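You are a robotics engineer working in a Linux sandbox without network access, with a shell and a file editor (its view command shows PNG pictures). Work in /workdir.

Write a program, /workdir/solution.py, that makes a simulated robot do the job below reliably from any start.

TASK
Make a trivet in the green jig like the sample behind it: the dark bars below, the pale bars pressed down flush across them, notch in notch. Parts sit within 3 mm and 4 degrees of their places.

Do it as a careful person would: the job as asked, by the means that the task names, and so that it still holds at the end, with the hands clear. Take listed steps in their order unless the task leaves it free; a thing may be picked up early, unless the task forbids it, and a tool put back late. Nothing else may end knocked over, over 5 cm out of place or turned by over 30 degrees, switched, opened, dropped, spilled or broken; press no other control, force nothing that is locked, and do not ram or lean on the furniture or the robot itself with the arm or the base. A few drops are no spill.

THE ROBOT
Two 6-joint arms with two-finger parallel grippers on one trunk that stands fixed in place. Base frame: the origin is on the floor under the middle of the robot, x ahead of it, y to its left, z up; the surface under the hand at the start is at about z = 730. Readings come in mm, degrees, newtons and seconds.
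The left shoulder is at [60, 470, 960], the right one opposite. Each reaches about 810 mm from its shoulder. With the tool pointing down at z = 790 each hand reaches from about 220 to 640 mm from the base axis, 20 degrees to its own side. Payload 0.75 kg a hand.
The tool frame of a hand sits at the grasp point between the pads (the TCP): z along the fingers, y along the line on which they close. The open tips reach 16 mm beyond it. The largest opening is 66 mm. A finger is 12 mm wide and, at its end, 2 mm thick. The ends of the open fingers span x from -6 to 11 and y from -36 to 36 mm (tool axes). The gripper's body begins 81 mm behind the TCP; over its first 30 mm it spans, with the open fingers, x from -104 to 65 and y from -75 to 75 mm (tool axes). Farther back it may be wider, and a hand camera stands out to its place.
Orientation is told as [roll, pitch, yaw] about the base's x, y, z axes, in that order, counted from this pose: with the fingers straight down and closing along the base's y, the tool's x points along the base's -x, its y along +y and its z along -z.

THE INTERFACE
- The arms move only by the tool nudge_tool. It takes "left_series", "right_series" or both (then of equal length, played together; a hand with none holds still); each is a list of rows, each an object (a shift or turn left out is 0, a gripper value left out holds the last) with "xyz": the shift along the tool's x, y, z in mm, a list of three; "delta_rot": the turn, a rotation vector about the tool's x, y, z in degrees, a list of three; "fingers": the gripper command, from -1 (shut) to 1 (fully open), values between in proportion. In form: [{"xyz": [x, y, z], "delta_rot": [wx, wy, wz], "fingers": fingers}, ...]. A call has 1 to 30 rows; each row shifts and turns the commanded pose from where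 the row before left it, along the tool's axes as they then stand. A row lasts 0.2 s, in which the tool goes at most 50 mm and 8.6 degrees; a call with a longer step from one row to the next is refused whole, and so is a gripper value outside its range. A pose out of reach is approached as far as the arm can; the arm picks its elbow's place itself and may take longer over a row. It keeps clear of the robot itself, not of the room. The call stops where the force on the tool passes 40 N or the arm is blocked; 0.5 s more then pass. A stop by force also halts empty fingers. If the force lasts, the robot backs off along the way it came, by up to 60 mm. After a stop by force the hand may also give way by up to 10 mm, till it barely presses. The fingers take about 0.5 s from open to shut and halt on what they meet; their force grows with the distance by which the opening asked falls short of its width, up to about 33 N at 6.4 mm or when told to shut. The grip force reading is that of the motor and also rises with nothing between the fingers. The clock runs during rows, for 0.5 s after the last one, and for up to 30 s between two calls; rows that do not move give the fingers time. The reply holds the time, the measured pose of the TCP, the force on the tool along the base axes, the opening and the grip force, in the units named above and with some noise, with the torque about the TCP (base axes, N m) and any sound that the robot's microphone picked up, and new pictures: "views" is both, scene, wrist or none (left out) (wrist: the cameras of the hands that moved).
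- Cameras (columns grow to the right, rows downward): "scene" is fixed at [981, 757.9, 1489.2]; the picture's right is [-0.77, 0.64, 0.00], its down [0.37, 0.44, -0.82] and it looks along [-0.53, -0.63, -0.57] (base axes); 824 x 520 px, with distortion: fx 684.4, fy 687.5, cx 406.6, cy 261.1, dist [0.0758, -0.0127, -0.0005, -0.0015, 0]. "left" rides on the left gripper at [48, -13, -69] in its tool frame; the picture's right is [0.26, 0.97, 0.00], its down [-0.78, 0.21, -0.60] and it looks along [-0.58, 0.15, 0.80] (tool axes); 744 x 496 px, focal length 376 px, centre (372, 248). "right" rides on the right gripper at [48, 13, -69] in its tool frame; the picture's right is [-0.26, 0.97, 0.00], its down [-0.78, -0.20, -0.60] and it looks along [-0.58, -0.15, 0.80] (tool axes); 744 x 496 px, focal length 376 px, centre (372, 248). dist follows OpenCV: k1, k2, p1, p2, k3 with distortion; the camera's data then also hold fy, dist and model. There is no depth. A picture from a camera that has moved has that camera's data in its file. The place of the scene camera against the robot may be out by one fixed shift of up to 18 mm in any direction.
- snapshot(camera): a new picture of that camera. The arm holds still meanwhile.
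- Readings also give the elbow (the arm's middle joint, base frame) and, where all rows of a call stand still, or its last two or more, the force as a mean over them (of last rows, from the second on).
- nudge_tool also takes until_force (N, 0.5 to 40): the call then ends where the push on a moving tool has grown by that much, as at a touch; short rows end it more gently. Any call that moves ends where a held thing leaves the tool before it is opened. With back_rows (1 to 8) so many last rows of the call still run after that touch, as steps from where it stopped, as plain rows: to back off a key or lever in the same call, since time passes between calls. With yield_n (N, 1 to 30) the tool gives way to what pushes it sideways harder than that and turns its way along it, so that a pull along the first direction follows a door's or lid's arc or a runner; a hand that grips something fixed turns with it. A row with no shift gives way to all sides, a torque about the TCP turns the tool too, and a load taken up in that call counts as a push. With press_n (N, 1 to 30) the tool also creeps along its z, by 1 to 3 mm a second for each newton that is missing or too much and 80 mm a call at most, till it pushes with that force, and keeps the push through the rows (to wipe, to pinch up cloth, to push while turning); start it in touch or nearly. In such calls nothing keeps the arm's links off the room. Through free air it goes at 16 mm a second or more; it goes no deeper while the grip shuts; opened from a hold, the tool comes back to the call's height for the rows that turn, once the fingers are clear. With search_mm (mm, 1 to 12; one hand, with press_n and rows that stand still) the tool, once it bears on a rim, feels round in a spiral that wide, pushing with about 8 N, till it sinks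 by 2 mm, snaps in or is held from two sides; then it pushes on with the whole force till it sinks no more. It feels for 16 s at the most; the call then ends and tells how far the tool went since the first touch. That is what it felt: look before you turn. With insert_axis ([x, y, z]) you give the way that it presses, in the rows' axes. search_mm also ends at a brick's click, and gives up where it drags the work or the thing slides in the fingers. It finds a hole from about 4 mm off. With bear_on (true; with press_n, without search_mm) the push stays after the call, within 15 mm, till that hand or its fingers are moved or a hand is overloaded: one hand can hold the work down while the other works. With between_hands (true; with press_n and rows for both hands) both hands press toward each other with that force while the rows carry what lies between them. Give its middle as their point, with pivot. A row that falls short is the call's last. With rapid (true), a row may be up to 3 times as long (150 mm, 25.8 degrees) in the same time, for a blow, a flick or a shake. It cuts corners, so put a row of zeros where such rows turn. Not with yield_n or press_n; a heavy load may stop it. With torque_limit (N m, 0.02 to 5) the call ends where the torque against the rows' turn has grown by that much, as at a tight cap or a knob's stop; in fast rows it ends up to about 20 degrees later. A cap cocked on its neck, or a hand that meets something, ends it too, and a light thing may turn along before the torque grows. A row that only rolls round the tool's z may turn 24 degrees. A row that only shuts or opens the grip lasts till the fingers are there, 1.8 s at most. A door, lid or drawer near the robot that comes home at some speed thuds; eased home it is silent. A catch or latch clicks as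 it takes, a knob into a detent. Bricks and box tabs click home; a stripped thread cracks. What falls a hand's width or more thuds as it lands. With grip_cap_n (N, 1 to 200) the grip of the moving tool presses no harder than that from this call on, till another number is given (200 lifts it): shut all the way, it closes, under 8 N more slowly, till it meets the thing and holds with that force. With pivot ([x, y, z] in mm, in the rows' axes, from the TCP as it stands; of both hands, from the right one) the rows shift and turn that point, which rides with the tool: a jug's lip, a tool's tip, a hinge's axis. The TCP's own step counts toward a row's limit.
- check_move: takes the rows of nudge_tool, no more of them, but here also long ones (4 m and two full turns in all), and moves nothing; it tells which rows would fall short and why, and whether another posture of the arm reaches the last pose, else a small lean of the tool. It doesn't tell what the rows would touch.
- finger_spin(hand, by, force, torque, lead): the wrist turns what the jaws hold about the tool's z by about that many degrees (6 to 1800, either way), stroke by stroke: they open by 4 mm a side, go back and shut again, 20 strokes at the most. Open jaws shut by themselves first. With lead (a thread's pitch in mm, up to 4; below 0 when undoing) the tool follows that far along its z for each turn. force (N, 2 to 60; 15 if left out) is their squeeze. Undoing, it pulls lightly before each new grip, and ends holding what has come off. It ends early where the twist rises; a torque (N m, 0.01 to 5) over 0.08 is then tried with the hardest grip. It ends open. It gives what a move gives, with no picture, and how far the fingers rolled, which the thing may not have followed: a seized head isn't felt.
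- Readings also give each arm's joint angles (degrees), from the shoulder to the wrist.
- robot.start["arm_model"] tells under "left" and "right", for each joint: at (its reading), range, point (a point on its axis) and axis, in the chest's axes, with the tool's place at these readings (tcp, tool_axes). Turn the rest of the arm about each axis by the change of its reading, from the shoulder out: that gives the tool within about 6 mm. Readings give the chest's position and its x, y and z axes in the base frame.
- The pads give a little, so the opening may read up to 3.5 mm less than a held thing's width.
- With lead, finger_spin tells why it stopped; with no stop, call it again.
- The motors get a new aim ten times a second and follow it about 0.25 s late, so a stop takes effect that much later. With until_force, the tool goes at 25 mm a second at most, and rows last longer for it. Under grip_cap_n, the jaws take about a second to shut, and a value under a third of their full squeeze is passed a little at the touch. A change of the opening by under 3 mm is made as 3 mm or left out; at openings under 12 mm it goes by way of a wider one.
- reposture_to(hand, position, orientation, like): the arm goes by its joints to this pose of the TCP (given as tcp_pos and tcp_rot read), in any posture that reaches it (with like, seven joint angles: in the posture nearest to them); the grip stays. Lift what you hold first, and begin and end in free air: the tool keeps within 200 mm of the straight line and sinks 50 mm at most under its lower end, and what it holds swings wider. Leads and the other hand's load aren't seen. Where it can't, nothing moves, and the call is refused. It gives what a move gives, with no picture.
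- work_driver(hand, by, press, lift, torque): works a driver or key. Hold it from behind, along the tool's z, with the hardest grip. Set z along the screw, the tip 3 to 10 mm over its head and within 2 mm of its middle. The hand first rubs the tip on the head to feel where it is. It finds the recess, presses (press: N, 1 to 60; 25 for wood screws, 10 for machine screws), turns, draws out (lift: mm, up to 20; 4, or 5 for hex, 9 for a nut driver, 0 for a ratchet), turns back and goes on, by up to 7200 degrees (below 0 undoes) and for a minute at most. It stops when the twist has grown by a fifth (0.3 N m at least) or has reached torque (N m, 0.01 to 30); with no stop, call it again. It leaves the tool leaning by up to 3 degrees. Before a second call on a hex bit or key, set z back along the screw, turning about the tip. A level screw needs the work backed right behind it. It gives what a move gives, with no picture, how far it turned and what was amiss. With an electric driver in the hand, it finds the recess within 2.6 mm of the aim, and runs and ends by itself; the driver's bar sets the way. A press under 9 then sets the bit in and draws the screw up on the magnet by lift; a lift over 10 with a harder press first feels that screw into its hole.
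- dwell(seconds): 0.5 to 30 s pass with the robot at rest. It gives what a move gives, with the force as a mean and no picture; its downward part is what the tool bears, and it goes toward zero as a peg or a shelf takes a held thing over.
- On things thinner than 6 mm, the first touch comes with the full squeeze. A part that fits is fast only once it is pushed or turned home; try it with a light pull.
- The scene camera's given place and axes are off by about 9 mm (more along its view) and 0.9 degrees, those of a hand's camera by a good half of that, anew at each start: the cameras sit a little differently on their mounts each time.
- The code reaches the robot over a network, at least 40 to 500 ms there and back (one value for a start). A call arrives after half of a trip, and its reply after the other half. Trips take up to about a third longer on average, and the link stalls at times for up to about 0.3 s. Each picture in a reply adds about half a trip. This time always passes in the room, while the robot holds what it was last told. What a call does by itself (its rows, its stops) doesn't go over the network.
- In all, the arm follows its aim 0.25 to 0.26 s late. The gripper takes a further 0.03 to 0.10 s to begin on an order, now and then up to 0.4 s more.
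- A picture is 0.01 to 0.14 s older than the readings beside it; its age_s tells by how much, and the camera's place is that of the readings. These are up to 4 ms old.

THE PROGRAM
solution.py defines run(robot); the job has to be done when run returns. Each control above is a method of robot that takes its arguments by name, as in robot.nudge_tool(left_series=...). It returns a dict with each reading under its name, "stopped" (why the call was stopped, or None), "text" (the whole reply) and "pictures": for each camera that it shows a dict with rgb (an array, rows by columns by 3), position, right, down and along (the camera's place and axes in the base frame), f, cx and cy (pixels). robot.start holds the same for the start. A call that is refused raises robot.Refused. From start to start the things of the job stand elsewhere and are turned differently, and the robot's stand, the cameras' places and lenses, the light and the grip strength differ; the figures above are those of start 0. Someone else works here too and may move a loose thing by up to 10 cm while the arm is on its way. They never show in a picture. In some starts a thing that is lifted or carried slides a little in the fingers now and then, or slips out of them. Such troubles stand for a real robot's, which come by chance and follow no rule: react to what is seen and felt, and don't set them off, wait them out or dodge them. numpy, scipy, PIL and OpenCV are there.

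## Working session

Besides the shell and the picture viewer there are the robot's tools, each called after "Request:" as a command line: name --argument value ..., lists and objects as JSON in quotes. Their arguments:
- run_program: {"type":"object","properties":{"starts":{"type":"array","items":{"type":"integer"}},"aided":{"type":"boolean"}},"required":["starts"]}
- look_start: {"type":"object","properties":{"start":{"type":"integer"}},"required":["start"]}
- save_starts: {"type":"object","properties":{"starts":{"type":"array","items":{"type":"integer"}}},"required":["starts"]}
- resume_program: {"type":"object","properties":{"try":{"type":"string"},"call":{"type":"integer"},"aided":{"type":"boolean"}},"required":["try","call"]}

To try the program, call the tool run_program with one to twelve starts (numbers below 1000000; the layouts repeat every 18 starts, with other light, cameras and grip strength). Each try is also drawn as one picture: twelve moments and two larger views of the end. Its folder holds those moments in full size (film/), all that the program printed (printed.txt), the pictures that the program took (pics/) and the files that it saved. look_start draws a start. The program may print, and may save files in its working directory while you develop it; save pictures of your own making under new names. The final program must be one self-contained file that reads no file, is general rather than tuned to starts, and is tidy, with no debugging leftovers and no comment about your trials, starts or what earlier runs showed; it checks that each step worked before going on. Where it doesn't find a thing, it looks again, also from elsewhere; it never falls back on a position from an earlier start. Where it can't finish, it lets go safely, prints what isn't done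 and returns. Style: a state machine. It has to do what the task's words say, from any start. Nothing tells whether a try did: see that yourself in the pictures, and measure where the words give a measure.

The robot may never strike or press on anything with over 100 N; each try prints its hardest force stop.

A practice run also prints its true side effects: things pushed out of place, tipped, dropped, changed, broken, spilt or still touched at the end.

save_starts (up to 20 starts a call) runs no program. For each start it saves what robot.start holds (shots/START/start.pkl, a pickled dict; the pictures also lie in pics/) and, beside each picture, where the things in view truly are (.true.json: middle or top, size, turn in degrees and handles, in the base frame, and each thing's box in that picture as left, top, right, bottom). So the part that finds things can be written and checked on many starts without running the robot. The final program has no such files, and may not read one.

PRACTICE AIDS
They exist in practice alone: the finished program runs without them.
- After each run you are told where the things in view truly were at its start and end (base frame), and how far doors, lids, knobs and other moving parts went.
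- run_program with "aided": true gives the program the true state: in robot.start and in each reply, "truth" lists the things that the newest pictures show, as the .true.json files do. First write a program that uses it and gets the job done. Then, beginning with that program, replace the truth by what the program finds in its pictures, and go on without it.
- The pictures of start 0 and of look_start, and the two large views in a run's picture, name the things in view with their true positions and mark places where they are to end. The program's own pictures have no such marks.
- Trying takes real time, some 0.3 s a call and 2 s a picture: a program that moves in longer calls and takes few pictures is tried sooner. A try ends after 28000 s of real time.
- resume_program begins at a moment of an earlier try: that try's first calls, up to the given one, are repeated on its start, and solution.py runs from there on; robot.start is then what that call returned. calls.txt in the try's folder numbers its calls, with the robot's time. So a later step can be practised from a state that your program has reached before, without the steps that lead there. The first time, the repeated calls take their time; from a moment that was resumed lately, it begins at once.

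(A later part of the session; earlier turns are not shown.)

View /tmp/ends_027.png

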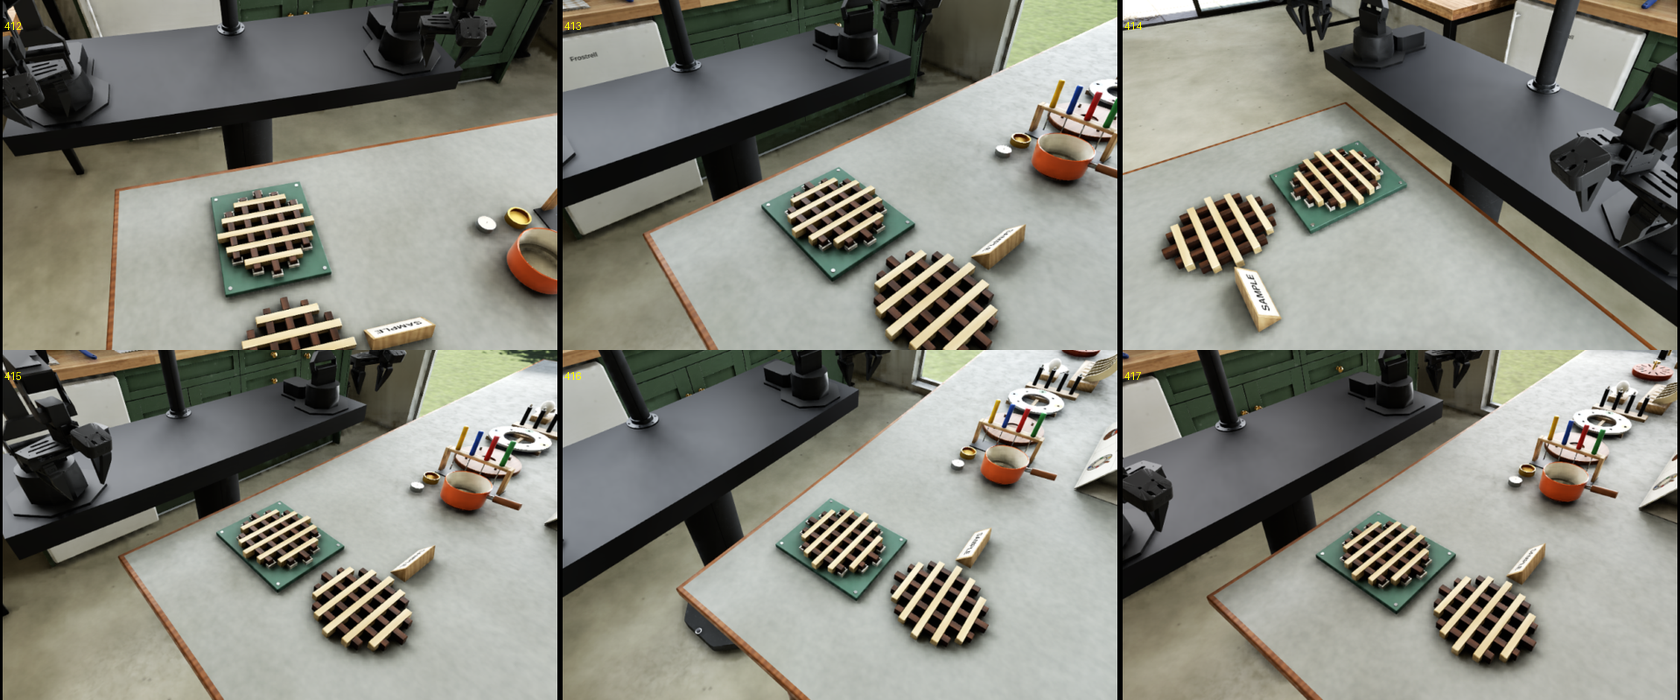

